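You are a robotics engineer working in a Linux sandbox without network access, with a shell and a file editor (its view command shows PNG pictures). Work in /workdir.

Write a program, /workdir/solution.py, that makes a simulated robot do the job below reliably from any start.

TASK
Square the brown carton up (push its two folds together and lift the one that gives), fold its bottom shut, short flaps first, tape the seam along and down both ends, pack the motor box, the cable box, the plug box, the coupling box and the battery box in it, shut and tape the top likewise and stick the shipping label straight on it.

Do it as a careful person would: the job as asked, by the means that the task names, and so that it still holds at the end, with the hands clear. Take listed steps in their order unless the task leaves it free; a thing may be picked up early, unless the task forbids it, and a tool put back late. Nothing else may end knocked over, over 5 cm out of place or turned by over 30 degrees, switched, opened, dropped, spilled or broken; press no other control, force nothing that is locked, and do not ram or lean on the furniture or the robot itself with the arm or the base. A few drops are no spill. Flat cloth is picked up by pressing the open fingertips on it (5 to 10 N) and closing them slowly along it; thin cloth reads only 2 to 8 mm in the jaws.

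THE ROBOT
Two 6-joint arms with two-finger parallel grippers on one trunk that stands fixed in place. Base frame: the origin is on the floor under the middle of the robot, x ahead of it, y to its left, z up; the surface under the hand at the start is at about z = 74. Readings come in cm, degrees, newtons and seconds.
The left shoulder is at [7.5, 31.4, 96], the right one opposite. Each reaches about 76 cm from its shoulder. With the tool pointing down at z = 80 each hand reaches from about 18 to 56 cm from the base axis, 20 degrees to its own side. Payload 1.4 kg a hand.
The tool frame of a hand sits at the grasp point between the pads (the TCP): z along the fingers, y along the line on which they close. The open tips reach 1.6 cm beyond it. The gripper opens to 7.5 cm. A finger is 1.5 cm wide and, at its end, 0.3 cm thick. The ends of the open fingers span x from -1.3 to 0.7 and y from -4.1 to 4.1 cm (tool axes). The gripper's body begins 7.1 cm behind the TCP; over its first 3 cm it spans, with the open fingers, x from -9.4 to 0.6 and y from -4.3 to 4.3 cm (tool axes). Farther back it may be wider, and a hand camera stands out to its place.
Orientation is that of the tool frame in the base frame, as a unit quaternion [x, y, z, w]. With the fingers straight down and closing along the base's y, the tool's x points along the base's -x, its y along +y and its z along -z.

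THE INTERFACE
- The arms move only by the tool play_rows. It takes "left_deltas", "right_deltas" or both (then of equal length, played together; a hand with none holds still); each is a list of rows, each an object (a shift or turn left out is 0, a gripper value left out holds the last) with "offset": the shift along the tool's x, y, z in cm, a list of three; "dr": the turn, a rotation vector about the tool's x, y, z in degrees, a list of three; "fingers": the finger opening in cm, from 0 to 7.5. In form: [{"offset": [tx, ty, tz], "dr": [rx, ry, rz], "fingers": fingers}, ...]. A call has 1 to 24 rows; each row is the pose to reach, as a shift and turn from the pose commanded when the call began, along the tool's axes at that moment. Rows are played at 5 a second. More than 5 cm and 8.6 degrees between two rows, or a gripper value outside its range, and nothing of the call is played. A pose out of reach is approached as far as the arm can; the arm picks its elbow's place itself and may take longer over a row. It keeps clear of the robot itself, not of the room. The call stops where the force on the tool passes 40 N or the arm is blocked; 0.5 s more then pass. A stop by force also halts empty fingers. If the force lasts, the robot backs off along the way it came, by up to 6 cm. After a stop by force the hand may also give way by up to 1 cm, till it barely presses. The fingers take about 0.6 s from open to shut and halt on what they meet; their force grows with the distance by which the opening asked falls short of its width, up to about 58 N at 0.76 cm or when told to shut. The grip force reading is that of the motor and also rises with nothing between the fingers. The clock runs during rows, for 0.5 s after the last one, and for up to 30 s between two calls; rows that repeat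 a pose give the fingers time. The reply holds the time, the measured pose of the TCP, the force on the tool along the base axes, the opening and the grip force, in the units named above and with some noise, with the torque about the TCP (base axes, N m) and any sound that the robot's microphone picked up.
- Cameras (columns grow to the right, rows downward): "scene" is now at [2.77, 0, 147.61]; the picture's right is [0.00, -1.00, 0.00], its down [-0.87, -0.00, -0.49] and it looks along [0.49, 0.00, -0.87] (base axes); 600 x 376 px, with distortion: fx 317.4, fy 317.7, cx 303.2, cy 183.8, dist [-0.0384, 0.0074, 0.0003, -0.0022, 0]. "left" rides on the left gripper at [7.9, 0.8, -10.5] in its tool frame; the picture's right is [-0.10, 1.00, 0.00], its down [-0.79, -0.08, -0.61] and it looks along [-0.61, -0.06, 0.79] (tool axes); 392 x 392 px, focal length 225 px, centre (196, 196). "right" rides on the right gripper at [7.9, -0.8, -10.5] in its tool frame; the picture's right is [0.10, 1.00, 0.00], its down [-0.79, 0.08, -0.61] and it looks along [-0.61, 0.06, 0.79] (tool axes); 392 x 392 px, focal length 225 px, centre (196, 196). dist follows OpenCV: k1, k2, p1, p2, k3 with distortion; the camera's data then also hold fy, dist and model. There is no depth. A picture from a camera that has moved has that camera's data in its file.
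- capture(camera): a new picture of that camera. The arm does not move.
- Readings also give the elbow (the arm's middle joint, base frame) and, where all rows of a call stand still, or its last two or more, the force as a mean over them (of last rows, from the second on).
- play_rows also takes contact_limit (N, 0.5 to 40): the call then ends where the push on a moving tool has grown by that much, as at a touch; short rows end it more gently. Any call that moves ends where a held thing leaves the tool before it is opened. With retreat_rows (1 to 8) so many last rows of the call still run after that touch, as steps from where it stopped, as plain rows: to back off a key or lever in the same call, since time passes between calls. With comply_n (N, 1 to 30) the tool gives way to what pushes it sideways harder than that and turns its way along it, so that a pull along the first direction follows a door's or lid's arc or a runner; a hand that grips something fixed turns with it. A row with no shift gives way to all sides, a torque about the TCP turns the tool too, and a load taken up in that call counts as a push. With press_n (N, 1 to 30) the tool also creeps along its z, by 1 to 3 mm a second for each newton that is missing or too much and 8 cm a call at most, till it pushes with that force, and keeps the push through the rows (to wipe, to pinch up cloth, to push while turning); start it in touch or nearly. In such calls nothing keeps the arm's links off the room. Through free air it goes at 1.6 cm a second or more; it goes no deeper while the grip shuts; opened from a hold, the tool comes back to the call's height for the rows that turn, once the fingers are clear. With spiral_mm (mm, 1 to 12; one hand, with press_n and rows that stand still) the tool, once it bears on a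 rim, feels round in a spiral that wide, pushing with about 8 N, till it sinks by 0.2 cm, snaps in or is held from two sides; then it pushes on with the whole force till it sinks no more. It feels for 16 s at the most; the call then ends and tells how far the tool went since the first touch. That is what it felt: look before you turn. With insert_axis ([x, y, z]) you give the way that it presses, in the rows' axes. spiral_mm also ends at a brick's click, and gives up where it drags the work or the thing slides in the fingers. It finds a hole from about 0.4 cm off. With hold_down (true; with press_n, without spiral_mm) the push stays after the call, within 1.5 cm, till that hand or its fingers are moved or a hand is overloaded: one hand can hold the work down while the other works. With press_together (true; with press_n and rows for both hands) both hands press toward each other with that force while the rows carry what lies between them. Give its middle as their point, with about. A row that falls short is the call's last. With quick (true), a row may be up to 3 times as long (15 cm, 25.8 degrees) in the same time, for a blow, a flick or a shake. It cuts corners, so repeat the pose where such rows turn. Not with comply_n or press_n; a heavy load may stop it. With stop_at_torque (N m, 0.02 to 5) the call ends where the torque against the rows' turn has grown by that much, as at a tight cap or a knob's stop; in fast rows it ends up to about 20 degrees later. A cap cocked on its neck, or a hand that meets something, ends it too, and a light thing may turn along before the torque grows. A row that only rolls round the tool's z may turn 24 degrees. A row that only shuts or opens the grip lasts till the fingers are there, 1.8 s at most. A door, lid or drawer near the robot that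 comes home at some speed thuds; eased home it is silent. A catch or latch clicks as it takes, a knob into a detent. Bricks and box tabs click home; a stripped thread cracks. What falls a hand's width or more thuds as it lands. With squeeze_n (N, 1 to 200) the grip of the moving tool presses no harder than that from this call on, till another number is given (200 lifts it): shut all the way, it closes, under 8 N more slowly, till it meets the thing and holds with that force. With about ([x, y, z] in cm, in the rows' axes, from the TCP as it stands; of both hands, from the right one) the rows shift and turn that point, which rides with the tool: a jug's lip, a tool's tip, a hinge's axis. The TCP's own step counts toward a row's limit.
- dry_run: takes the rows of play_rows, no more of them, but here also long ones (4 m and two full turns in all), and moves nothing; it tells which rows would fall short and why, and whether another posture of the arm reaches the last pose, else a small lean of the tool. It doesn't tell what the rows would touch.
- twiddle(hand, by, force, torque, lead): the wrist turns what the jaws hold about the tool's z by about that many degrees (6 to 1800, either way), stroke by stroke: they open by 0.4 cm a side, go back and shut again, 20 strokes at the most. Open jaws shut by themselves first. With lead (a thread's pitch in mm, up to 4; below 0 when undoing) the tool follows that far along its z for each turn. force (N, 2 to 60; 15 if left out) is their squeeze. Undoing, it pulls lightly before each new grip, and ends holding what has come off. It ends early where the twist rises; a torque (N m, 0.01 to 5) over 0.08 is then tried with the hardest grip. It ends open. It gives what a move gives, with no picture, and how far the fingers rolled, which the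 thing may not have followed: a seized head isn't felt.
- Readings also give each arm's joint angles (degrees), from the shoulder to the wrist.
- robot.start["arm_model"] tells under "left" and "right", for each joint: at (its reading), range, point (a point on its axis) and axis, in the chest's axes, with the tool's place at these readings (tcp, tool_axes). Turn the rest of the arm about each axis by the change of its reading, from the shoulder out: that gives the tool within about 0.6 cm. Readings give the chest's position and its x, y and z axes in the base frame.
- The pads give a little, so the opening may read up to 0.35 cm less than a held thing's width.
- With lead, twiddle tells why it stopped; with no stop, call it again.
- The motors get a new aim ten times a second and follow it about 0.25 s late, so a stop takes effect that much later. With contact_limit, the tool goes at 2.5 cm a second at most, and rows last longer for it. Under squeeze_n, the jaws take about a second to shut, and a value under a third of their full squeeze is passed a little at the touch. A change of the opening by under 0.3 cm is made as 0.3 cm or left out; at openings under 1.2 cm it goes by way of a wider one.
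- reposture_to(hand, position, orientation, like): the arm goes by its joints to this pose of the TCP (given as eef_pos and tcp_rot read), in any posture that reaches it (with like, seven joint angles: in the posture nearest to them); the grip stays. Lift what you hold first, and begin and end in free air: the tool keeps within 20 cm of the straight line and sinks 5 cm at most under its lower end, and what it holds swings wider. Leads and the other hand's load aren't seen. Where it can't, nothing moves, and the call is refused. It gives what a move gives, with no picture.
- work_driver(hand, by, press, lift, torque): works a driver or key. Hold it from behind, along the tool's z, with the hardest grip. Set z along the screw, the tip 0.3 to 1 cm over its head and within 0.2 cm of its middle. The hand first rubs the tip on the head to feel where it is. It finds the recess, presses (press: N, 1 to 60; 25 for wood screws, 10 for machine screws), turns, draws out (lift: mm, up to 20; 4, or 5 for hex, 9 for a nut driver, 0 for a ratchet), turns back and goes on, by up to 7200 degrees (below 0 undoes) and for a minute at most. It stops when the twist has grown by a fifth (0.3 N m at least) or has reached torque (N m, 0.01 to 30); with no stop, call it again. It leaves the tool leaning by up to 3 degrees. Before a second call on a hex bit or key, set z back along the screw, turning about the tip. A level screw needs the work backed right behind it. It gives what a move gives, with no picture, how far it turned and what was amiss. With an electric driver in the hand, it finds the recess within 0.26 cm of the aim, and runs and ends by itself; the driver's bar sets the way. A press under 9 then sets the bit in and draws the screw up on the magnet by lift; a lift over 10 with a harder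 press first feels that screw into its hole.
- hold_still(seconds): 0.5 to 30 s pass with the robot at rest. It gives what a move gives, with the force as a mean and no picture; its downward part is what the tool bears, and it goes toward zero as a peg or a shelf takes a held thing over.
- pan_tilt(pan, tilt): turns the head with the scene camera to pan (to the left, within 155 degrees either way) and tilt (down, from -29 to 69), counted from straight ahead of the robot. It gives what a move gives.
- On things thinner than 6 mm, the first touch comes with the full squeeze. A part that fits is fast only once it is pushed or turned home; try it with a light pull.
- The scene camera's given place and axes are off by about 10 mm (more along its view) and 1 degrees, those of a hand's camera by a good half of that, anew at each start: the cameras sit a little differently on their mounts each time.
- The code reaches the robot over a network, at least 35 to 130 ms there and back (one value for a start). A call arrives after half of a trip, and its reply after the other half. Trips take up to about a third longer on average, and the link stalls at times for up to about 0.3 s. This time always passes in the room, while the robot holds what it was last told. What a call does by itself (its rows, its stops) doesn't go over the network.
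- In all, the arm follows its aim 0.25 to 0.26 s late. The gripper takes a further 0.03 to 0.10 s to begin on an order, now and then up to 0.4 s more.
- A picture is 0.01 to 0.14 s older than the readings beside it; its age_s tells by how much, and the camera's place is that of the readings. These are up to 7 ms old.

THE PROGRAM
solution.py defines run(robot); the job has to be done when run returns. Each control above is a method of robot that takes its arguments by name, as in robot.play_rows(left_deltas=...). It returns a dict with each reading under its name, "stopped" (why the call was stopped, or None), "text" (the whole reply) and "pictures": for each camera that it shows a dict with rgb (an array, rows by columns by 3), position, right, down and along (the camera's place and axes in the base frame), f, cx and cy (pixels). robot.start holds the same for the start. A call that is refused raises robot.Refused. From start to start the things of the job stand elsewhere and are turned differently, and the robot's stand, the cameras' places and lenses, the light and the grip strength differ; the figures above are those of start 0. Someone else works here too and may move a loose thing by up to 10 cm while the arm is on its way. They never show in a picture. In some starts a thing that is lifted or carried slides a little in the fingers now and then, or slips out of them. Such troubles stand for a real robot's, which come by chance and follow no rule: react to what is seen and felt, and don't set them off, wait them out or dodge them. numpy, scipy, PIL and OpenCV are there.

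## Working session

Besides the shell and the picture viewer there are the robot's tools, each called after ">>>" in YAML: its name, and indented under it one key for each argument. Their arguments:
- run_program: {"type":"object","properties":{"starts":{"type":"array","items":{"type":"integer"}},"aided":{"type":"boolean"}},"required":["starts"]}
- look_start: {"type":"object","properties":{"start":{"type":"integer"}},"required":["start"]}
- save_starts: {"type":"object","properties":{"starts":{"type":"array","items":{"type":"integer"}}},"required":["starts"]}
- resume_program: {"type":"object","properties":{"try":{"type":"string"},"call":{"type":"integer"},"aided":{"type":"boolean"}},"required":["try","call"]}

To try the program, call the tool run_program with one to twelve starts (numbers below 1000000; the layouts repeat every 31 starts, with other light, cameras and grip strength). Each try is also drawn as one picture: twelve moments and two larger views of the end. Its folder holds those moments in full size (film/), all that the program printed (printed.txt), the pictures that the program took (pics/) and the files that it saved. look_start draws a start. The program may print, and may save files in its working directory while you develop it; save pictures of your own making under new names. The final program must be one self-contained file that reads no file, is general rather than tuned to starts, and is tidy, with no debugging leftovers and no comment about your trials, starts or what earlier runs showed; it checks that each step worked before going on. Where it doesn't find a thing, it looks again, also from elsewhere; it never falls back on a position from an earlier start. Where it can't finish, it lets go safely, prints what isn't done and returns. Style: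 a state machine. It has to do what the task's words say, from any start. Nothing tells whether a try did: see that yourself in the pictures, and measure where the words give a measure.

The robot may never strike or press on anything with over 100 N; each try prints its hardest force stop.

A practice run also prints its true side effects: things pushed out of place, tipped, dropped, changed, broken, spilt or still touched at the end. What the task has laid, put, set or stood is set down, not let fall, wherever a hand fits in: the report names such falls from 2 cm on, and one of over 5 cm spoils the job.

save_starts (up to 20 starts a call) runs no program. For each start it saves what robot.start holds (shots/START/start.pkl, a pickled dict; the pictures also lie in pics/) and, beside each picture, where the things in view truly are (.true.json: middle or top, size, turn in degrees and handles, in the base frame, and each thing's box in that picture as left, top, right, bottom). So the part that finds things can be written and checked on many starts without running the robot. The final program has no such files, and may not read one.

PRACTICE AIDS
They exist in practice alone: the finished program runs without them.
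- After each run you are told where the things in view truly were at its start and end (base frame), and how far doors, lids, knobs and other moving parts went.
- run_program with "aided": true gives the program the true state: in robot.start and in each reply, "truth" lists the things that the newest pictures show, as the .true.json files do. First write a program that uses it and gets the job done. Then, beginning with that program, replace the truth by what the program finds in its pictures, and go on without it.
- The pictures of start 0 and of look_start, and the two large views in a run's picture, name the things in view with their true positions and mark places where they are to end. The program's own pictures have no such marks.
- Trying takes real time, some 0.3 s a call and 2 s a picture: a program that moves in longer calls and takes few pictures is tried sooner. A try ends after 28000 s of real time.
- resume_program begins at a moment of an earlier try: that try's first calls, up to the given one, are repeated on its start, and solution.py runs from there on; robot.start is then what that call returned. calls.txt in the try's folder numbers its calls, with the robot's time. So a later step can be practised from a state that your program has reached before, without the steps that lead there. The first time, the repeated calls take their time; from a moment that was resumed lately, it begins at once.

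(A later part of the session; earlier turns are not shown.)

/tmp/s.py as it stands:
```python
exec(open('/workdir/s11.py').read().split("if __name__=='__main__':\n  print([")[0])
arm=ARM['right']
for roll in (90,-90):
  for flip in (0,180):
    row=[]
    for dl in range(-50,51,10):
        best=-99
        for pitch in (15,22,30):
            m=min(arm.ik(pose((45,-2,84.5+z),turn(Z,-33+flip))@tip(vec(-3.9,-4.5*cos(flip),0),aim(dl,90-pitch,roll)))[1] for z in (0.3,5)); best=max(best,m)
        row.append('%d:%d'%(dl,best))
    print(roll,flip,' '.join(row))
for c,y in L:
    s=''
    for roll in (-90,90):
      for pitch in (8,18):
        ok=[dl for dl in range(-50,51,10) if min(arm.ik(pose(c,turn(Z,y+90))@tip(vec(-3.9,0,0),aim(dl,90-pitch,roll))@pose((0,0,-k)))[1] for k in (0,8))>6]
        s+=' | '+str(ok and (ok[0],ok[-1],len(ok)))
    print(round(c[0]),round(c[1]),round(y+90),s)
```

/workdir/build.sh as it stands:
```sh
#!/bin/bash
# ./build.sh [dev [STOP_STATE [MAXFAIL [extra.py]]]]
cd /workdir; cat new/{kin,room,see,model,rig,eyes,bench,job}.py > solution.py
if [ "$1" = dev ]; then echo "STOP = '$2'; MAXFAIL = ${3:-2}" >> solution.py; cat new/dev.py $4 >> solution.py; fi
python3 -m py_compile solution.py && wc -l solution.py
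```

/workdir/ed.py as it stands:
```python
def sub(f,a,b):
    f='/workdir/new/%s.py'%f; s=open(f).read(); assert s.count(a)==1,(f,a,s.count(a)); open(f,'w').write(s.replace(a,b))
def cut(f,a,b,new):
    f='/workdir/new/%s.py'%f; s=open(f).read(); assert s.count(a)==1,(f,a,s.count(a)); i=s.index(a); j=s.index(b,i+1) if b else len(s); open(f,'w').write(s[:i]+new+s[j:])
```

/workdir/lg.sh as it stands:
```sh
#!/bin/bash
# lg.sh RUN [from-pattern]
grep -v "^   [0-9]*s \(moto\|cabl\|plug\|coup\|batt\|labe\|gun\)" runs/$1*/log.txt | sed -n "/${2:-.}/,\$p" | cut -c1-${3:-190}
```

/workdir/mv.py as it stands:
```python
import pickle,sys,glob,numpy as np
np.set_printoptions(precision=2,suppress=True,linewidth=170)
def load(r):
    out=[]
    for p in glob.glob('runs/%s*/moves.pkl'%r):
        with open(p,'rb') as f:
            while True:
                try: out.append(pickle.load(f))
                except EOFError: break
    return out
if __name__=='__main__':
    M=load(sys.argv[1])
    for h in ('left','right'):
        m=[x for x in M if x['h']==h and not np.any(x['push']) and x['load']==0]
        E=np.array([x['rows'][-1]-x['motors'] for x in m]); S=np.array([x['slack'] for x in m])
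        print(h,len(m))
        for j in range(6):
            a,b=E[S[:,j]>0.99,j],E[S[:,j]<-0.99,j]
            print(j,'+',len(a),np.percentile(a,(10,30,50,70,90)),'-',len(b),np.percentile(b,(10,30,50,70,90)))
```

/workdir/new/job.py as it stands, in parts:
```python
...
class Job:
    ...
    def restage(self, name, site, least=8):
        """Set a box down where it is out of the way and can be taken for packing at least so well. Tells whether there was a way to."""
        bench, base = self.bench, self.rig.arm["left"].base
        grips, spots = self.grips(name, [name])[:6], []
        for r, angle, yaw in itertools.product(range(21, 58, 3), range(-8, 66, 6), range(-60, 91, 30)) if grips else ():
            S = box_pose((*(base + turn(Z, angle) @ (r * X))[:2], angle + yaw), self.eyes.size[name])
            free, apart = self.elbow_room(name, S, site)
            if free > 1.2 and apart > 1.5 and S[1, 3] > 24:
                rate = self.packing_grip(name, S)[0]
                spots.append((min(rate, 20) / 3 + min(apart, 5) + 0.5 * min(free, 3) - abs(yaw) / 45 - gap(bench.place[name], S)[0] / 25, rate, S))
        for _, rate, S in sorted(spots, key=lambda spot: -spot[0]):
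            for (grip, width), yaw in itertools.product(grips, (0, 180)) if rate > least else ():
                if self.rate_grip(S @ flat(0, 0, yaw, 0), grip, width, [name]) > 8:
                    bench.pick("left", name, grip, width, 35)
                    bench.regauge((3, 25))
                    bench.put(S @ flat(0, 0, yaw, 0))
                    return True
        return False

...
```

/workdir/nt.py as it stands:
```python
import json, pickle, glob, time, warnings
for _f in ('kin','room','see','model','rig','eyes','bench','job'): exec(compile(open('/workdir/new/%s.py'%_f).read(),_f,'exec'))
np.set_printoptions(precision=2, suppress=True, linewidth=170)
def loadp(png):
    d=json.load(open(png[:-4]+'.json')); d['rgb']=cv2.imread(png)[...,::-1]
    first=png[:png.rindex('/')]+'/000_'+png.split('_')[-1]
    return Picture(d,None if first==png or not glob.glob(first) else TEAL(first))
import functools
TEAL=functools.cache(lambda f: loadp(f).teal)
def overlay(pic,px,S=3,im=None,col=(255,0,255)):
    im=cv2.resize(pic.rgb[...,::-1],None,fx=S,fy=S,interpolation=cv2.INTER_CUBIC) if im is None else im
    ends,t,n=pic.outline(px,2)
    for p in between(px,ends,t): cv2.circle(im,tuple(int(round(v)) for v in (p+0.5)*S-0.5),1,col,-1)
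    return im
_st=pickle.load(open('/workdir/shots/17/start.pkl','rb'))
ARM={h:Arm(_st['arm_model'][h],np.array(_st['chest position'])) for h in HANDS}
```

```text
start 95: the program ran to its end; ended at 554 s after 397 calls; force stops 0; side effects: none; picture: runs/146_start95/film.png
truly, at the start (base frame, cm): brown carton middle [39.1, -0.8, 74.2], turned -94.0 degrees; motor box middle [37.0, 40.0, 76.1], turned 100.0 degrees; brown carton inside top [34.6, -0.5, 82.8], turned -94.0 degrees; cable box middle [37.5, 25.2, 75.8], turned 104.0 degrees; plug box middle [65.6, 19.0, 75.6], turned -58.0 degrees; coupling box middle [60.8, 7.0, 76.0], turned -154.0 degrees; battery box middle [61.8, 29.9, 75.3], turned 89.0 degrees; shipping label middle [64.5, -38.0, 81.5], turned -90.0 degrees; brown carton back bottom flap middle [28.6, -17.1, 75.2], turned to 0.0 degrees (shut 90.0, open 0.0); brown carton back wall middle [38.0, -17.7, 75.2], turned to 178.0 degrees (shut 90.0, open 0.0); brown carton front bottom flap middle [29.7, -0.1, 74.2], turned to 0.0 degrees (shut 90.0, open 0.0); brown carton left bottom flap middle [30.4, 3.3, 74.9], turned to 0.0 degrees (shut 90.0, open 0.0); brown carton left wall middle [39.3, 2.7, 74.9], turned to 2.0 degrees (shut 90.0, open 0.0); brown carton back top flap middle [47.3, -18.3, 75.2], turned to 0.0 degrees (shut 90.0, open 0.0); brown carton front top flap middle [48.5, -1.4, 74.2], turned to 0.0 degrees (shut 90.0, open 0.0); brown carton left top flap middle [48.3, 2.1, 74.9], turned to 0.0 degrees (shut 90.0, open 0.0)
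truly, at the end (base frame, cm): motor box middle [37.0, 40.0, 76.1], turned 100.0 degrees; brown carton inside top [34.6, -0.5, 82.8], turned -94.0 degrees; cable box middle [39.9, 53.3, 75.8], turned -176.0 degrees; plug box middle [65.6, 19.0, 75.6], turned -58.0 degrees; coupling box middle [60.8, 7.0, 76.0], turned -154.0 degrees; battery box middle [59.5, 45.9, 75.3], turned 107.0 degrees; shipping label middle [64.5, -38.0, 81.5], turned -90.0 degrees; red tape gun middle [40.0, -51.9, 76.9], turned 35.0 degrees; brown carton back bottom flap middle [28.6, -17.1, 75.2], turned to 0.0 degrees (shut 90.0, open 0.0); brown carton back wall middle [38.0, -17.7, 75.2], turned to 178.0 degrees (shut 90.0, open 0.0); brown carton left top flap middle [48.3, 2.1, 74.9], turned to 0.0 degrees (shut 90.0, open 0.0)
truly, parts that move: brown carton back bottom flap turns from 90 (shut) to 0 (open) degrees: 0 at the start, 0 to 0 on the way, 0 at the end; brown carton back wall turns from 90 (shut) to 0 (open) degrees: 178 at the start, 178 to 178 on the way, 178 at the end; brown carton front bottom flap turns from 90 (shut) to 0 (open) degrees: 0 at the start, 0 to 0 on the way, 0 at the end; brown carton left bottom flap turns from 90 (shut) to 0 (open) degrees: 0 at the start, 0 to 0 on the way, 0 at the end; brown carton left wall turns from 90 (shut) to 0 (open) degrees: 2 at the start, 2 to 2 on the way, 2 at the end; brown carton back top flap turns from 90 (shut) to 0 (open) degrees: 0 at the start, 0 to 0 on the way, 0 at the end; brown carton front top flap turns from 90 (shut) to 0 (open) degrees: 0 at the start, 0 to 0 on the way, 0 at the end; brown carton left top flap turns from 90 (shut) to 0 (open) degrees: 0 at the start, 0 to 0 on the way, 0 at the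 end
1/1 calibrate; 57/98 survey; 64/107 stage_gun; 86/138 clear; 103/164 clear; 124/192 clear; 145/220 clear; 162/244 clear; 183/272 clear; 206/302 clear; 223/326 clear; 245/356 clear; 264/381 clear; 290/414 clear; 308/438 clear; 329/466 clear; 352/496 clear; 372/522 clear; 397/554 clear;

start 96: the program ran to its end; ended at 265 s after 170 calls; force stops 0; side effects: none; picture: runs/146_start96/film.png
truly, at the start (base frame, cm): brown carton middle [42.8, 0.9, 74.2], turned -64.0 degrees; motor box middle [40.8, 30.3, 76.1], turned -101.0 degrees; brown carton inside top [38.8, -1.0, 82.8], turned -64.0 degrees; cable box middle [62.9, 32.6, 75.8], turned -74.0 degrees; plug box middle [30.2, 24.2, 75.6], turned -97.0 degrees; coupling box middle [72.7, -1.3, 76.0], turned 117.0 degrees; battery box middle [64.2, 14.8, 75.3], turned -124.0 degrees; brown carton left wall middle [41.2, 4.1, 74.9], turned to 2.0 degrees (shut 90.0, open 0.0); brown carton left top flap middle [49.3, 8.0, 74.9], turned to 0.0 degrees (shut 90.0, open 0.0); brown carton left bottom flap middle [33.2, 0.1, 74.9], turned to 0.0 degrees (shut 90.0, open 0.0); brown carton front bottom flap middle [34.3, -3.2, 74.2], turned to 0.0 degrees (shut 90.0, open 0.0); brown carton front top flap middle [51.2, 5.0, 74.2], turned to 0.0 degrees (shut 90.0, open 0.0); brown carton back bottom flap middle [41.8, -18.5, 75.2], turned to 0.0 degrees (shut 90.0, open 0.0); brown carton back wall middle [50.2, -14.4, 75.2], turned to 178.0 degrees (shut 90.0, open 0.0); brown carton back top flap middle [58.7, -10.2, 75.2], turned to 0.0 degrees (shut 90.0, open 0.0)
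truly, at the end (base frame, cm): brown carton middle [42.8, 0.9, 74.2], turned -64.0 degrees; motor box middle [37.9, 39.4, 76.1], turned -164.0 degrees; brown carton inside top [38.8, -1.0, 82.8], turned -64.0 degrees; cable box middle [58.6, 32.4, 75.8], turned -73.0 degrees; plug box middle [30.2, 24.2, 75.6], turned -97.0 degrees; coupling box middle [60.1, 4.5, 76.0], turned 124.0 degrees; battery box middle [54.3, 44.4, 75.3], turned -73.0 degrees; shipping label middle [73.6, -37.1, 81.5], turned -55.0 degrees; red tape gun middle [40.8, -45.8, 76.9], turned 35.0 degrees; brown carton back bottom flap middle [41.8, -18.5, 75.2], turned to 0.0 degrees (shut 90.0, open 0.0)
truly, parts that move: brown carton left wall turns from 90 (shut) to 0 (open) degrees: 2 at the start, 2 to 2 on the way, 2 at the end; brown carton left top flap turns from 90 (shut) to 0 (open) degrees: 0 at the start, 0 to 0 on the way, 0 at the end; brown carton left bottom flap turns from 90 (shut) to 0 (open) degrees: 0 at the start, 0 to 0 on the way, 0 at the end; brown carton front bottom flap turns from 90 (shut) to 0 (open) degrees: 0 at the start, 0 to 0 on the way, 0 at the end; brown carton front top flap turns from 90 (shut) to 0 (open) degrees: 0 at the start, 0 to 0 on the way, 0 at the end; brown carton back bottom flap turns from 90 (shut) to 0 (open) degrees: 0 at the start, 0 to 0 on the way, 0 at the end; brown carton back wall turns from 90 (shut) to 0 (open) degrees: 178 at the start, 178 to 178 on the way, 178 at the end; brown carton back top flap turns from 90 (shut) to 0 (open) degrees: 0 at the start, 0 to 0 on the way, 0 at the end
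1/1 calibrate; 57/99 survey; 61/104 stage_gun; 82/132 clear; 98/154 clear; 121/187 clear; 131/203 clear; 142/224 clear; 151/243 clear; Could not make room for the carton: the coupling box cannot be got at.
161/257 clear; Could not make room for the carton: the coupling box cannot be got at.
170/265 clear;

start 98: the program ran to its end; ended at 1138 s after 605 calls; force stops 0; side effects: none; picture: runs/146_start98/film.png
truly, at the start (base frame, cm): motor box middle [29.4, 34.7, 76.1], turned 141.0 degrees; brown carton inside top [41.8, -5.0, 82.8], turned -72.0 degrees; cable box middle [43.1, 36.5, 75.8], turned -53.0 degrees; plug box middle [46.1, 23.4, 75.6], turned 46.0 degrees; coupling box middle [61.2, 18.5, 76.0], turned -121.0 degrees; battery box middle [65.6, 9.7, 75.3], turned -130.0 degrees; brown carton front bottom flap middle [37.1, -6.6, 74.2], turned to 0.0 degrees (shut 90.0, open 0.0); brown carton left bottom flap middle [36.4, -3.1, 74.9], turned to 0.0 degrees (shut 90.0, open 0.0); brown carton back bottom flap middle [42.3, -22.7, 75.2], turned to 0.0 degrees (shut 90.0, open 0.0); brown carton left wall middle [44.9, -0.3, 74.9], turned to 2.0 degrees (shut 90.0, open 0.0); brown carton back wall middle [51.2, -19.8, 75.2], turned to 178.0 degrees (shut 90.0, open 0.0); brown carton left top flap middle [53.5, 2.4, 74.9], turned to 0.0 degrees (shut 90.0, open 0.0); brown carton front top flap middle [54.9, -0.8, 74.2], turned to 0.0 degrees (shut 90.0, open 0.0); brown carton back top flap middle [60.2, -16.9, 75.2], turned to 0.0 degrees (shut 90.0, open 0.0)
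truly, at the end (base frame, cm): brown carton middle [51.8, -5.6, 79.2], turned -160.0 degrees; shipping label middle [50.6, -0.8, 84.5], turned -71.0 degrees; red tape gun middle [43.1, -49.9, 76.9], turned -15.0 degrees
truly, parts that move: brown carton front bottom flap turns from 90 (shut) to 0 (open) degrees: 0 at the start, 0 to 90.4 on the way, 90 at the end; brown carton left bottom flap turns from 90 (shut) to 0 (open) degrees: 0 at the start, 0 to 156.9 on the way, 89.7 at the end; brown carton back bottom flap turns from 90 (shut) to 0 (open) degrees: 0 at the start, 0 to 90.4 on the way, 90 at the end; brown carton left wall turns from 90 (shut) to 0 (open) degrees: 2 at the start, 2 to 135 on the way, 90.7 at the end; brown carton back wall turns from 90 (shut) to 0 (open) degrees: 178 at the start, 45 to 178 on the way, 89.3 at the end; brown carton left top flap turns from 90 (shut) to 0 (open) degrees: 0 at the start, -2.2 to 122.4 on the way, 89.9 at the end; brown carton front top flap turns from 90 (shut) to 0 (open) degrees: 0 at the start, 0 to 90.3 on the way, 90.1 at the end; brown carton back top flap turns from 90 (shut) to 0 (open) degrees: 0 at the start, 0 to 90.3 on the way, 90.1 at the end
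1/2 calibrate; 56/92 survey; 60/96 stage_gun; 82/125 clear; 98/146 clear; 117/174 clear; 134/202 clear; 137/207 slide; 143/221 clear; 146/226 square; 164/264 turn_over; 180/300 bottom_short; 190/323 bottom_long; 229/407 tape_bottom; 288/530 turn_upright; 309/582 pack; 327/612 pack; 349/650 pack; 376/690 pack; 399/727 pack; 421/764 top_short; 434/794 top_long; 455/841 tape_top; 529/991 label; 569/1076 rub_label; 586/1113 return_gun; The carton is packed, taped and labelled.

start 99: the program ran to its end; ended at 1181 s after 626 calls; force stops 0; side effects: none; picture: runs/146_start99/film.png
truly, at the start (base frame, cm): brown carton middle [40.0, -4.9, 74.2], turned -111.0 degrees; motor box middle [24.7, 21.5, 76.1], turned -89.0 degrees; brown carton inside top [35.8, -3.4, 82.8], turned -111.0 degrees; cable box middle [46.9, 39.6, 75.8], turned -160.0 degrees; plug box middle [60.1, 17.2, 75.6], turned 178.0 degrees; coupling box middle [40.8, 19.8, 76.0], turned -10.0 degrees; battery box middle [48.8, 18.6, 75.3], turned -135.0 degrees; shipping label middle [66.8, -37.1, 81.5], turned -82.0 degrees; brown carton front bottom flap middle [31.2, -1.6, 74.2], turned to 0.0 degrees (shut 90.0, open 0.0); brown carton left bottom flap middle [32.8, 1.5, 74.9], turned to 0.0 degrees (shut 90.0, open 0.0); brown carton back bottom flap middle [25.2, -17.5, 75.2], turned to 0.0 degrees (shut 90.0, open 0.0); brown carton left wall middle [41.2, -1.6, 74.9], turned to 2.0 degrees (shut 90.0, open 0.0); brown carton back wall middle [34.0, -20.8, 75.2], turned to 178.0 degrees (shut 90.0, open 0.0); brown carton front top flap middle [48.8, -8.2, 74.2], turned to 0.0 degrees (shut 90.0, open 0.0); brown carton left top flap middle [49.6, -4.8,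 74.9], turned to 0.0 degrees (shut 90.0, open 0.0); brown carton back top flap middle [42.8, -24.1, 75.2], turned to 0.0 degrees (shut 90.0, open 0.0)
truly, at the end (base frame, cm): brown carton middle [52.3, -4.9, 79.2], turned -158.0 degrees; shipping label middle [49.7, -0.7, 84.5], turned -69.0 degrees; red tape gun middle [40.6, -44.7, 76.9], turned -13.0 degrees
truly, parts that move: brown carton front bottom flap turns from 90 (shut) to 0 (open) degrees: 0 at the start, -1.5 to 90.4 on the way, 90 at the end; brown carton left bottom flap turns from 90 (shut) to 0 (open) degrees: 0 at the start, 0 to 158.8 on the way, 89.7 at the end; brown carton back bottom flap turns from 90 (shut) to 0 (open) degrees: 0 at the start, -1.7 to 90.3 on the way, 90 at the end; brown carton left wall turns from 90 (shut) to 0 (open) degrees: 2 at the start, 2 to 135 on the way, 89.2 at the end; brown carton back wall turns from 90 (shut) to 0 (open) degrees: 178 at the start, 45 to 178 on the way, 90.8 at the end; brown carton front top flap turns from 90 (shut) to 0 (open) degrees: 0 at the start, 0 to 90.3 on the way, 90.1 at the end; brown carton left top flap turns from 90 (shut) to 0 (open) degrees: 0 at the start, -5 to 122.3 on the way, 89.9 at the end; brown carton back top flap turns from 90 (shut) to 0 (open) degrees: 0 at the start, 0 to 90.3 on the way, 90.1 at the end
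1/1 calibrate; 57/95 survey; 61/98 stage_gun; 81/125 clear; 97/152 clear; 119/182 clear; 136/211 clear; 156/240 clear; 159/245 slide; 169/263 clear; 172/269 square; 188/304 turn_over; 205/341 bottom_short; 215/365 bottom_long; 250/445 tape_bottom; 305/564 turn_upright; 325/615 pack; 347/648 pack; 367/684 pack; 389/723 pack; 413/762 pack; 443/806 top_short; 457/838 top_long; 481/887 tape_top; 550/1033 label; 594/1122 rub_label; 608/1157 return_gun; The carton is packed, taped and labelled.

start 100: the program ran to its end; ended at 1247 s after 663 calls; force stops 0; side effects: none; picture: runs/146_start100/film.png
truly, at the start (base frame, cm): brown carton middle [49.9, 11.3, 74.2], turned -105.0 degrees; motor box middle [30.9, 48.3, 76.1], turned 88.0 degrees; brown carton inside top [45.6, 12.5, 82.8], turned -105.0 degrees; cable box middle [42.6, 48.2, 75.8], turned -124.0 degrees; plug box middle [70.8, 36.2, 75.6], turned 92.0 degrees; coupling box middle [72.4, 18.5, 76.0], turned 102.0 degrees; battery box middle [64.1, 27.1, 75.3], turned 130.0 degrees; shipping label middle [71.2, -26.2, 81.5], turned -102.0 degrees; brown carton back bottom flap middle [36.5, -2.7, 75.2], turned to 0.0 degrees (shut 90.0, open 0.0); brown carton front bottom flap middle [40.8, 13.7, 74.2], turned to 0.0 degrees (shut 90.0, open 0.0); brown carton back wall middle [45.6, -5.1, 75.2], turned to 178.0 degrees (shut 90.0, open 0.0); brown carton left bottom flap middle [42.1, 17.0, 74.9], turned to 0.0 degrees (shut 90.0, open 0.0); brown carton left wall middle [50.8, 14.7, 74.9], turned to 2.0 degrees (shut 90.0, open 0.0); brown carton back top flap middle [54.6, -7.5, 75.2], turned to 0.0 degrees (shut 90.0, open 0.0); brown carton front top flap middle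 [59.0, 9.0, 74.2], turned to 0.0 degrees (shut 90.0, open 0.0); brown carton left top flap middle [59.5, 12.5, 74.9], turned to 0.0 degrees (shut 90.0, open 0.0)
truly, at the end (base frame, cm): brown carton middle [51.7, -4.9, 79.2], turned -159.0 degrees; shipping label middle [49.5, -0.6, 84.5], turned -70.0 degrees; red tape gun middle [48.5, -32.8, 76.9], turned 5.0 degrees
truly, parts that move: brown carton back bottom flap turns from 90 (shut) to 0 (open) degrees: 0 at the start, 0 to 90.4 on the way, 90 at the end; brown carton front bottom flap turns from 90 (shut) to 0 (open) degrees: 0 at the start, 0 to 90.4 on the way, 90 at the end; brown carton back wall turns from 90 (shut) to 0 (open) degrees: 178 at the start, 45 to 178 on the way, 89.6 at the end; brown carton left bottom flap turns from 90 (shut) to 0 (open) degrees: 0 at the start, 0 to 156.9 on the way, 89.7 at the end; brown carton left wall turns from 90 (shut) to 0 (open) degrees: 2 at the start, 2 to 135 on the way, 90.4 at the end; brown carton back top flap turns from 90 (shut) to 0 (open) degrees: 0 at the start, -0.5 to 90.3 on the way, 90 at the end; brown carton front top flap turns from 90 (shut) to 0 (open) degrees: 0 at the start, -0.4 to 90.3 on the way, 90.1 at the end; brown carton left top flap turns from 90 (shut) to 0 (open) degrees: 0 at the start, 0 to 122.9 on the way, 89.9 at the end
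1/1 calibrate; 56/97 survey; 60/101 stage_gun; 78/126 clear; 95/150 clear; 102/164 clear; 112/182 clear; 133/215 clear; 136/220 slide; 145/237 clear; 148/242 square; 162/276 turn_over; 180/315 bottom_short; 182/316 true_up; 198/348 bottom_short; 211/378 bottom_long; 248/460 tape_bottom; 302/576 turn_upright; 325/629 pack; 347/664 pack; 374/706 pack; 397/740 pack; 418/774 pack; 448/820 pack; 469/857 top_short; 479/884 top_long; 505/937 tape_top; 575/1080 label; 627/1185 rub_label; 641/1218 return_gun; The carton is packed, taped and labelled.

start 101: the program ran to its end; ended at 1198 s after 652 calls; force stops 0; side effects: none; picture: runs/146_start101/film.png
truly, at the start (base frame, cm): brown carton middle [39.0, 6.6, 74.2], turned -106.0 degrees; motor box middle [29.1, 29.6, 76.1], turned 160.0 degrees; brown carton inside top [34.7, 7.8, 82.8], turned -106.0 degrees; cable box middle [67.8, 25.7, 75.8], turned -84.0 degrees; plug box middle [59.4, -5.2, 75.6], turned -7.0 degrees; coupling box middle [49.8, 42.5, 76.0], turned -170.0 degrees; battery box middle [57.9, 31.5, 75.3], turned 56.0 degrees; brown carton back bottom flap middle [25.4, -7.2, 75.2], turned to 0.0 degrees (shut 90.0, open 0.0); brown carton back wall middle [34.4, -9.8, 75.2], turned to 178.0 degrees (shut 90.0, open 0.0); brown carton front bottom flap middle [30.0, 9.1, 74.2], turned to 0.0 degrees (shut 90.0, open 0.0); brown carton back top flap middle [43.4, -12.3, 75.2], turned to 0.0 degrees (shut 90.0, open 0.0); brown carton left bottom flap middle [31.3, 12.4, 74.9], turned to 0.0 degrees (shut 90.0, open 0.0); brown carton left wall middle [40.0, 9.9, 74.9], turned to 2.0 degrees (shut 90.0, open 0.0); brown carton front top flap middle [48.0, 4.0, 74.2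], turned to 0.0 degrees (shut 90.0, open 0.0); brown carton left top flap middle [48.6, 7.5, 74.9], turned to 0.0 degrees (shut 90.0, open 0.0)
truly, at the end (base frame, cm): brown carton middle [52.0, -5.3, 79.2], turned -157.0 degrees; shipping label middle [49.7, -1.0, 84.6], turned -68.0 degrees; red tape gun middle [46.8, -37.2, 76.9], turned -14.0 degrees
truly, parts that move: brown carton back bottom flap turns from 90 (shut) to 0 (open) degrees: 0 at the start, 0 to 90.3 on the way, 90 at the end; brown carton back wall turns from 90 (shut) to 0 (open) degrees: 178 at the start, 45 to 178 on the way, 90.2 at the end; brown carton front bottom flap turns from 90 (shut) to 0 (open) degrees: 0 at the start, 0 to 90.4 on the way, 90 at the end; brown carton back top flap turns from 90 (shut) to 0 (open) degrees: 0 at the start, 0 to 90.3 on the way, 89.9 at the end; brown carton left bottom flap turns from 90 (shut) to 0 (open) degrees: 0 at the start, 0 to 158.1 on the way, 89.7 at the end; brown carton left wall turns from 90 (shut) to 0 (open) degrees: 2 at the start, 2 to 135 on the way, 89.8 at the end; brown carton front top flap turns from 90 (shut) to 0 (open) degrees: 0 at the start, -0.2 to 90.3 on the way, 90.1 at the end; brown carton left top flap turns from 90 (shut) to 0 (open) degrees: 0 at the start, 0 to 120.6 on the way, 89.9 at the end
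1/1 calibrate; 56/96 survey; 60/99 stage_gun; 82/128 clear; 104/158 clear; 114/177 clear; 126/198 clear; 148/233 clear; 151/237 slide; 162/256 clear; 165/261 square; 180/295 turn_over; 195/330 bottom_short; 208/356 bottom_long; 243/436 tape_bottom; 299/553 turn_upright; 320/604 pack; 345/640 pack; 372/682 pack; 397/722 pack; 423/763 pack; 449/803 top_short; 462/833 top_long; 485/881 tape_top; 552/1023 label; 594/1108 rub_label; 611/1144 return_gun;    !! call 619 stopped: stopped in row 7 (right hand): the held thing left the tool; the commanded pose is now the measured one
Could not put the tape gun back: a move was cut short (stopped in row 7 (right hand): the held thing left the tool; the commanded pose is now the measured one).
633/1172 return_gun; The carton is packed, taped and labelled.
```

```bash
cd /workdir && cat > e_.py <<'E'
from ed import *
sub('job','range(21, 58, 3), range(-8, 66, 6)','range(21, 55 if least > 0 else 58, 3), range(-8, 66, 6)')
E
python3 e_.py; ./build.sh; for s in 97 96; do ./lg.sh 146_start$s "stage_gun" 200 | cut -c1-200; echo; done; ./lg.sh 146_start107 "top_short" 200; ./lg.sh 146_start112 stage_gun 200 | head -30
```

```text
2047 solution.py
[61 t=101] stage_gun cpu7
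   62s carton [ 48  -5 -14   1]  q0.98
   63s carton [ 48  -5 -14   1]  q0.98
   66H gun(49 -44 1) q0.87
   81s carton [ 48  -5 -14   1]  q0.98
[82 t=131] clear cpu8
   83s carton [ 48  -5 -14   1]  q0.98
   87H coup(43 15 109) q0.93
   93 held coupling [-0.2  0.   0. ] [ 0.7 -1.7 -0.3] q0.77
   !! call 94 stopped: stopped in row 21 (left hand): the held thing left the tool; the commanded pose is now the measured one
Could not make room for the carton: a move was cut short (stopped in row 21 (left hand): the held thing left the tool; the commanded pose is now the measured one).
[109 t=169] clear cpu10
   110s carton [ 48  -5 -14   1]  q0.98
   112H moto(52 31 143) q0.98
   120 held motor [ 0.2  0.  -0. ] [ 0.5  1.  -0.4] q0.97
[128 t=196] clear cpu12
   130s carton [ 48  -5 -14   1]  q0.98
   135H batt(60 21 74) q0.97
   140 held battery [ 0.4 -0.  -0.4] [ 0.2 -9.2 -0.6] q0.79
[148 t=226] clear cpu13
   150s carton [ 48  -5 -14   1]  q0.98
   154H plug(71 19 15) q0.94
[160 t=249] clear cpu15
   163s carton [ 48  -5 -14   1]  q0.98
   167H plug(67 21 14) q0.90
   175 held plug [ 0.1 -0.   0. ] [-0.   0.5  0.4] q0.71
[186 t=288] clear cpu16
   188s carton [ 48  -5 -14   1]  q0.98
   193H plug(62 28 -1) q0.92
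   198 held plug [ 0.2 -0.  -0.4] [ 0.1 -1.2  0. ] q0.69
[206 t=317] clear cpu18
   208s carton [ 48  -5 -14   1]  q0.98
   213H plug(63 28 -1) q0.85
Could not make room for the carton: the fingers have missed the plug.
[226 t=347] clear cpu19

[61 t=104] stage_gun cpu8
   62s carton [42  1 26  1]  q0.99
   63s carton [42  1 26  1]  q0.99
   67H gun(45 -43 5) q0.77
   81s carton [42  1 26  1]  q0.99
[82 t=132] clear cpu10
   83s carton [42  1 26  1]  q0.99
   85H moto(40 30 79) q0.91
   90 held motor [-0.1  0.   0.1] [-0.2  0.9  0.5] q0.81
[98 t=154] clear cpu11
   100s carton [42  1 26  1]  q0.99
   102H batt(64 15 145) q0.95
   110 held battery [-0.1 -0.  -0.3] [  0.1 -12.5   0.2] q0.55
[121 t=187] clear cpu13
   123s carton [42  1 26  1]  q0.99
   125H cabl(63 32 106) q0.96
[131 t=203] clear cpu15
   133s carton [42  1 26  1]  q0.99
   136H coup(73 -2 27) q0.88
[142 t=224] clear cpu16
   144s carton [42  1 26  1]  q0.99
   147H coup(64 2 34) q0.84
[151 t=243] clear cpu17
   154s carton [42  1 26  1]  q0.99
Could not make room for the carton: the coupling box cannot be got at.
[161 t=257] clear cpu18
   162s carton [42  1 26  1]  q0.99
Could not make room for the carton: the coupling box cannot be got at.
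[170 t=265] clear cpu18

[407 t=799] top_short cpu39
   409s carton [ 42   1 -32  89   2   1   1   0]  q0.90
[419 t=830] top_long cpu42
   421s carton [ 46  -2 -31  89   2  69   1  69]  q0.92
Could not fold the top's long flaps: the right flap does not give.
[438 t=877] top_long cpu43
   439s carton [44  2 -9 89  2 70 -2 69]  q0.87
   !! call 447 short {'right': (array([ 23.,  32.,   0.,  93.,  19.,  48., -45.]), array([48.4, -2. , 90. ]))}
Could not fold the top's long flaps: a move was cut short (out of reach).
   !! call 448 short {'left': (array([ 34.,  38.,   0., 107.,  -7., 108.,  10.]), array([49.5,  5.7, 79.8]))}
   !! call 449 short {'left': (array([ 34.,  38.,   0., 107.,  -7., 108.,  10.]), array([49.5,  5.7, 79.8]))}
   !! call 450 short {'left': (array([ 34.,  38.,   0., 107.,  -7., 108.,  10.]), array([49.5,  5.7, 79.8]))}
[451 t=901] top_long cpu44
Could not fold the top's long flaps: no clear way for the left arm.
   !! call 452 short {'left': (array([ 34.,  38.,   0., 107.,  -8., 108.,  10.]), array([49.6,  5.7, 79.8]))}
   !! call 453 short {'left': (array([ 34.,  38.,   0., 107.,  -8., 108.,  10.]), array([49.6,  5.7, 79.8]))}
   !! call 454 short {'left': (array([ 34.,  38.,   0., 107.,  -8., 108.,  10.]), array([49.6,  5.7, 79.8]))}
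[455 t=911] top_long cpu51
[62 t=103] stage_gun cpu7
   63s carton [44  6  0  1]  q0.98
   64s carton [44  6  0  1]  q0.98
   68H gun(44 -41 -3) q0.85
   81s carton [44  6  0  1]  q0.98
[82 t=130] clear cpu9
   83s carton [44  6  0  1]  q0.98
   86H batt(64 31 6) q0.92
   91 held battery [ 0.3  0.  -0.2] [-0.1  4.5 -1.3] q0.86
[102 t=154] clear cpu11
   104s carton [44  6  0  1]  q0.98
   109H batt(63 35 3) q0.92
   117 held battery [0.1 0.  0. ] [ 0.3  3.7 -1.2] q0.89
[125 t=183] clear cpu12
   127s carton [44  6  0  1]  q0.98
   132H batt(63 35 3) q0.91
   137 held battery [-0.1  0.  -0. ] [ 0.1  3.2 -1. ] q0.85
[148 t=212] clear cpu13
   150s carton [44  6  0  1]  q0.98
   152H batt(63 35 3) q0.92
   158 held battery [0.2 0.  0.1] [ 0.1  3.6 -1.2] q0.86
[169 t=239] clear cpu14
   171s carton [44  6  0  1]  q0.98
   175H batt(63 35 4) q0.91
   182 held battery [-0.3  0.   0. ] [ 0.2  2.9 -1.3] q0.74
[190 t=266] clear cpu16
   192s carton [44  6  0  2]  q0.98
   195H batt(63 35 3) q0.92
   200 held battery [0.1 0.  0. ] [ 0.1  3.6 -1.1] q0.90
[211 t=294] clear cpu17
```

View /workdir/runs/146_start107/film.png

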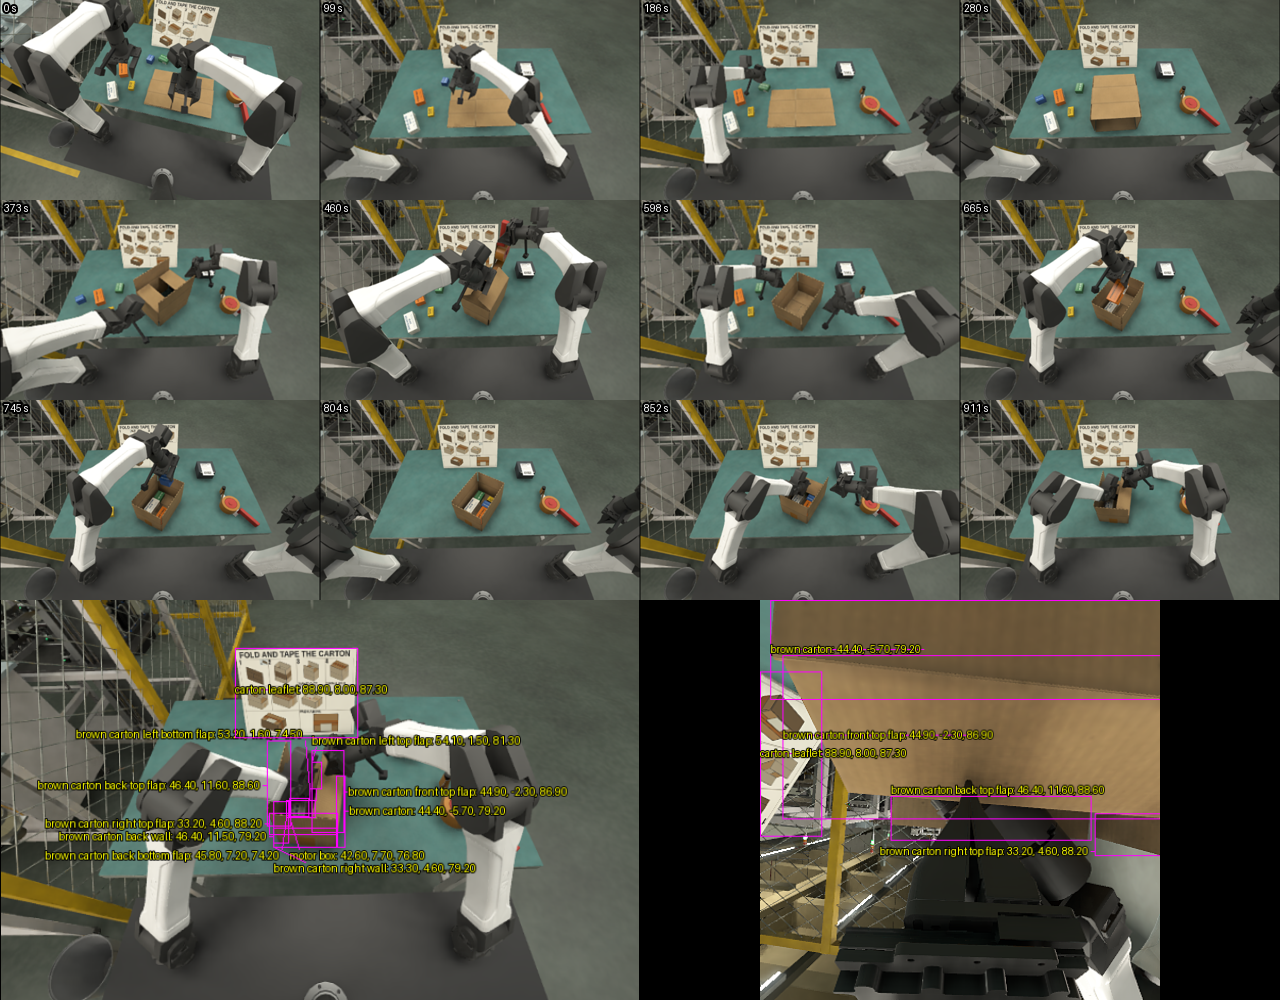

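```bash
cd /workdir && cat mvs.py; python3 mvs.py 146_start107 407 420; echo; python3 mvs.py 146_start101 449 462 l; python3 sight.py 146_start107 409:carton 421:carton -c
```

```text
import mv,sys
from nt import *
M=mv.load(sys.argv[1]); a,b=int(sys.argv[2]),int(sys.argv[3]); hs=sys.argv[4] if len(sys.argv)>4 else 'lr'
np.set_printoptions(precision=1)
for x in M:
    if a<=x['n']<=b and x['h'][0] in hs:
        T=ARM[x['h']].fk(x['angles'])
        print(' '.join(('%s %s %d tip%s lag%s push%s F%s q%s lead%s'%(x['n'],x['h'][0],len(x['rows']),apply(T,TIP),x['lag'],x['push'].round().astype(int),np.round(x['F']).astype(int),x['goal'].round().astype(int),(x['rows'][-1]-x['motors']).round().astype(int))).replace('[ ','[').split()))
408 l 20 tip[23.6 51.2 93.7] lag[-0. 0.1 0. ] push[0 0 0] F[5 4 2] q[-50 0 110 60 90 0] lead[0 -1 1 1 1 0]
411 l 27 tip[27.4 8.8 90. ] lag[-0. -0.2 0.1] push[0 0 0] F[-2 0 4] q[55 -30 163 -11 110 12] lead[-1 0 1 -1 1 -1]
411 r 27 tip[54.8 -6.5 91.2] lag[0.1 0.4 0.2] push[0 0 0] F[-11 -1 -2] q[12 51 55 52 56 36] lead[0 2 -1 0 -1 1]
412 r 2 tip[54.8 -6.9 91.2] lag[0.1 -0.1 0.2] push[0 0 0] F[-11 -1 -1] q[12 51 55 52 56 36] lead[0 2 -1 1 -1 1]
415 l 25 tip[34.2 4.8 82.5] lag[-1. 0.6 1.5] push[-1 1 -3] F[-16 11 23] q[44 16 131 -2 97 10] lead[-1 6 0 -1 -2 1]
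415 r 25 tip[48. -3.1 81.4] lag[1.1 -1. -0.2] push[1 -1 -3] F[-12 -6 2] q[28 56 56 60 83 45] lead[1 3 -1 1 1 1]
417 l 7 tip[34.2 4.8 88.1] lag[0.1 -0.1 0.1] push[0 0 0] F[4 -3 0] q[46 -4 145 -12 102 9] lead[1 -1 1 -1 1 0]
417 r 7 tip[48.2 -3.2 88.5] lag[0.1 -0.4 -0.2] push[0 0 0] F[10 3 1] q[23 44 66 53 71 42] lead[0 -2 0 -1 -2 -1]
418 l 3 tip[32. 6. 91.5] lag[-0. -0.2 0.2] push[0 0 0] F[1 2 -4] q[48 -14 144 0 103 10] lead[0 -1 -1 1 1 1]
418 r 3 tip[47.9 -4.2 93. ] lag[0.2 -0.1 0.1] push[0 0 0] F[-2 1 -4] q[22 41 61 61 70 41] lead[0 -1 -2 2 -1 -1]
420 l 22 tip[23.8 51.3 93.9] lag[0.1 0.2 0.2] push[0 0 0] F[-4 -4 -3] q[-50 0 110 60 90 0] lead[-1 1 -1 0 -1 1]
420 r 22 tip[23.7 -51.4 93.8] lag[-0. -0.4 0. ] push[0 0 0] F[4 -4 3] q[-50 0 110 60 90 0] lead[0 -1 1 -1 1 0]

450 l 21 tip[23.5 51. 93.7] lag[-0.1 -0. -0. ] push[0 0 0] F[4 3 2] q[-50 0 110 60 90 0] lead[0 -1 1 1 1 0]
453 l 25 tip[28.7 8.7 90.4] lag[-0.2 -0.1 -0.1] push[0 0 0] F[0 -4 1] q[51 -28 161 -11 107 10] lead[-1 -1 1 -2 -1 0]
455 l 2 tip[28.8 8.8 90.5] lag[-0.1 0. -0. ] push[0 0 0] F[0 -3 0] q[51 -28 161 -11 107 10] lead[0 0 1 1 -1 0]
458 l 25 tip[36.7 3.7 81.8] lag[0.1 -0.2 0.2] push[-1 1 -3] F[-2 1 3] q[42 17 128 1 96 8] lead[0 2 0 6 -1 1]
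460 l 7 tip[35.5 4.5 88.8] lag[0.1 -0.2 0.1] push[0 0 0] F[4 -2 0] q[44 -2 141 -10 100 8] lead[0 -1 1 -1 1 -1]
461 l 3 tip[33.4 5.7 92.2] lag[-0. -0.2 0.2] push[0 0 0] F[0 2 -3] q[46 -12 141 0 101 9] lead[0 -1 -1 2 1 1]
```

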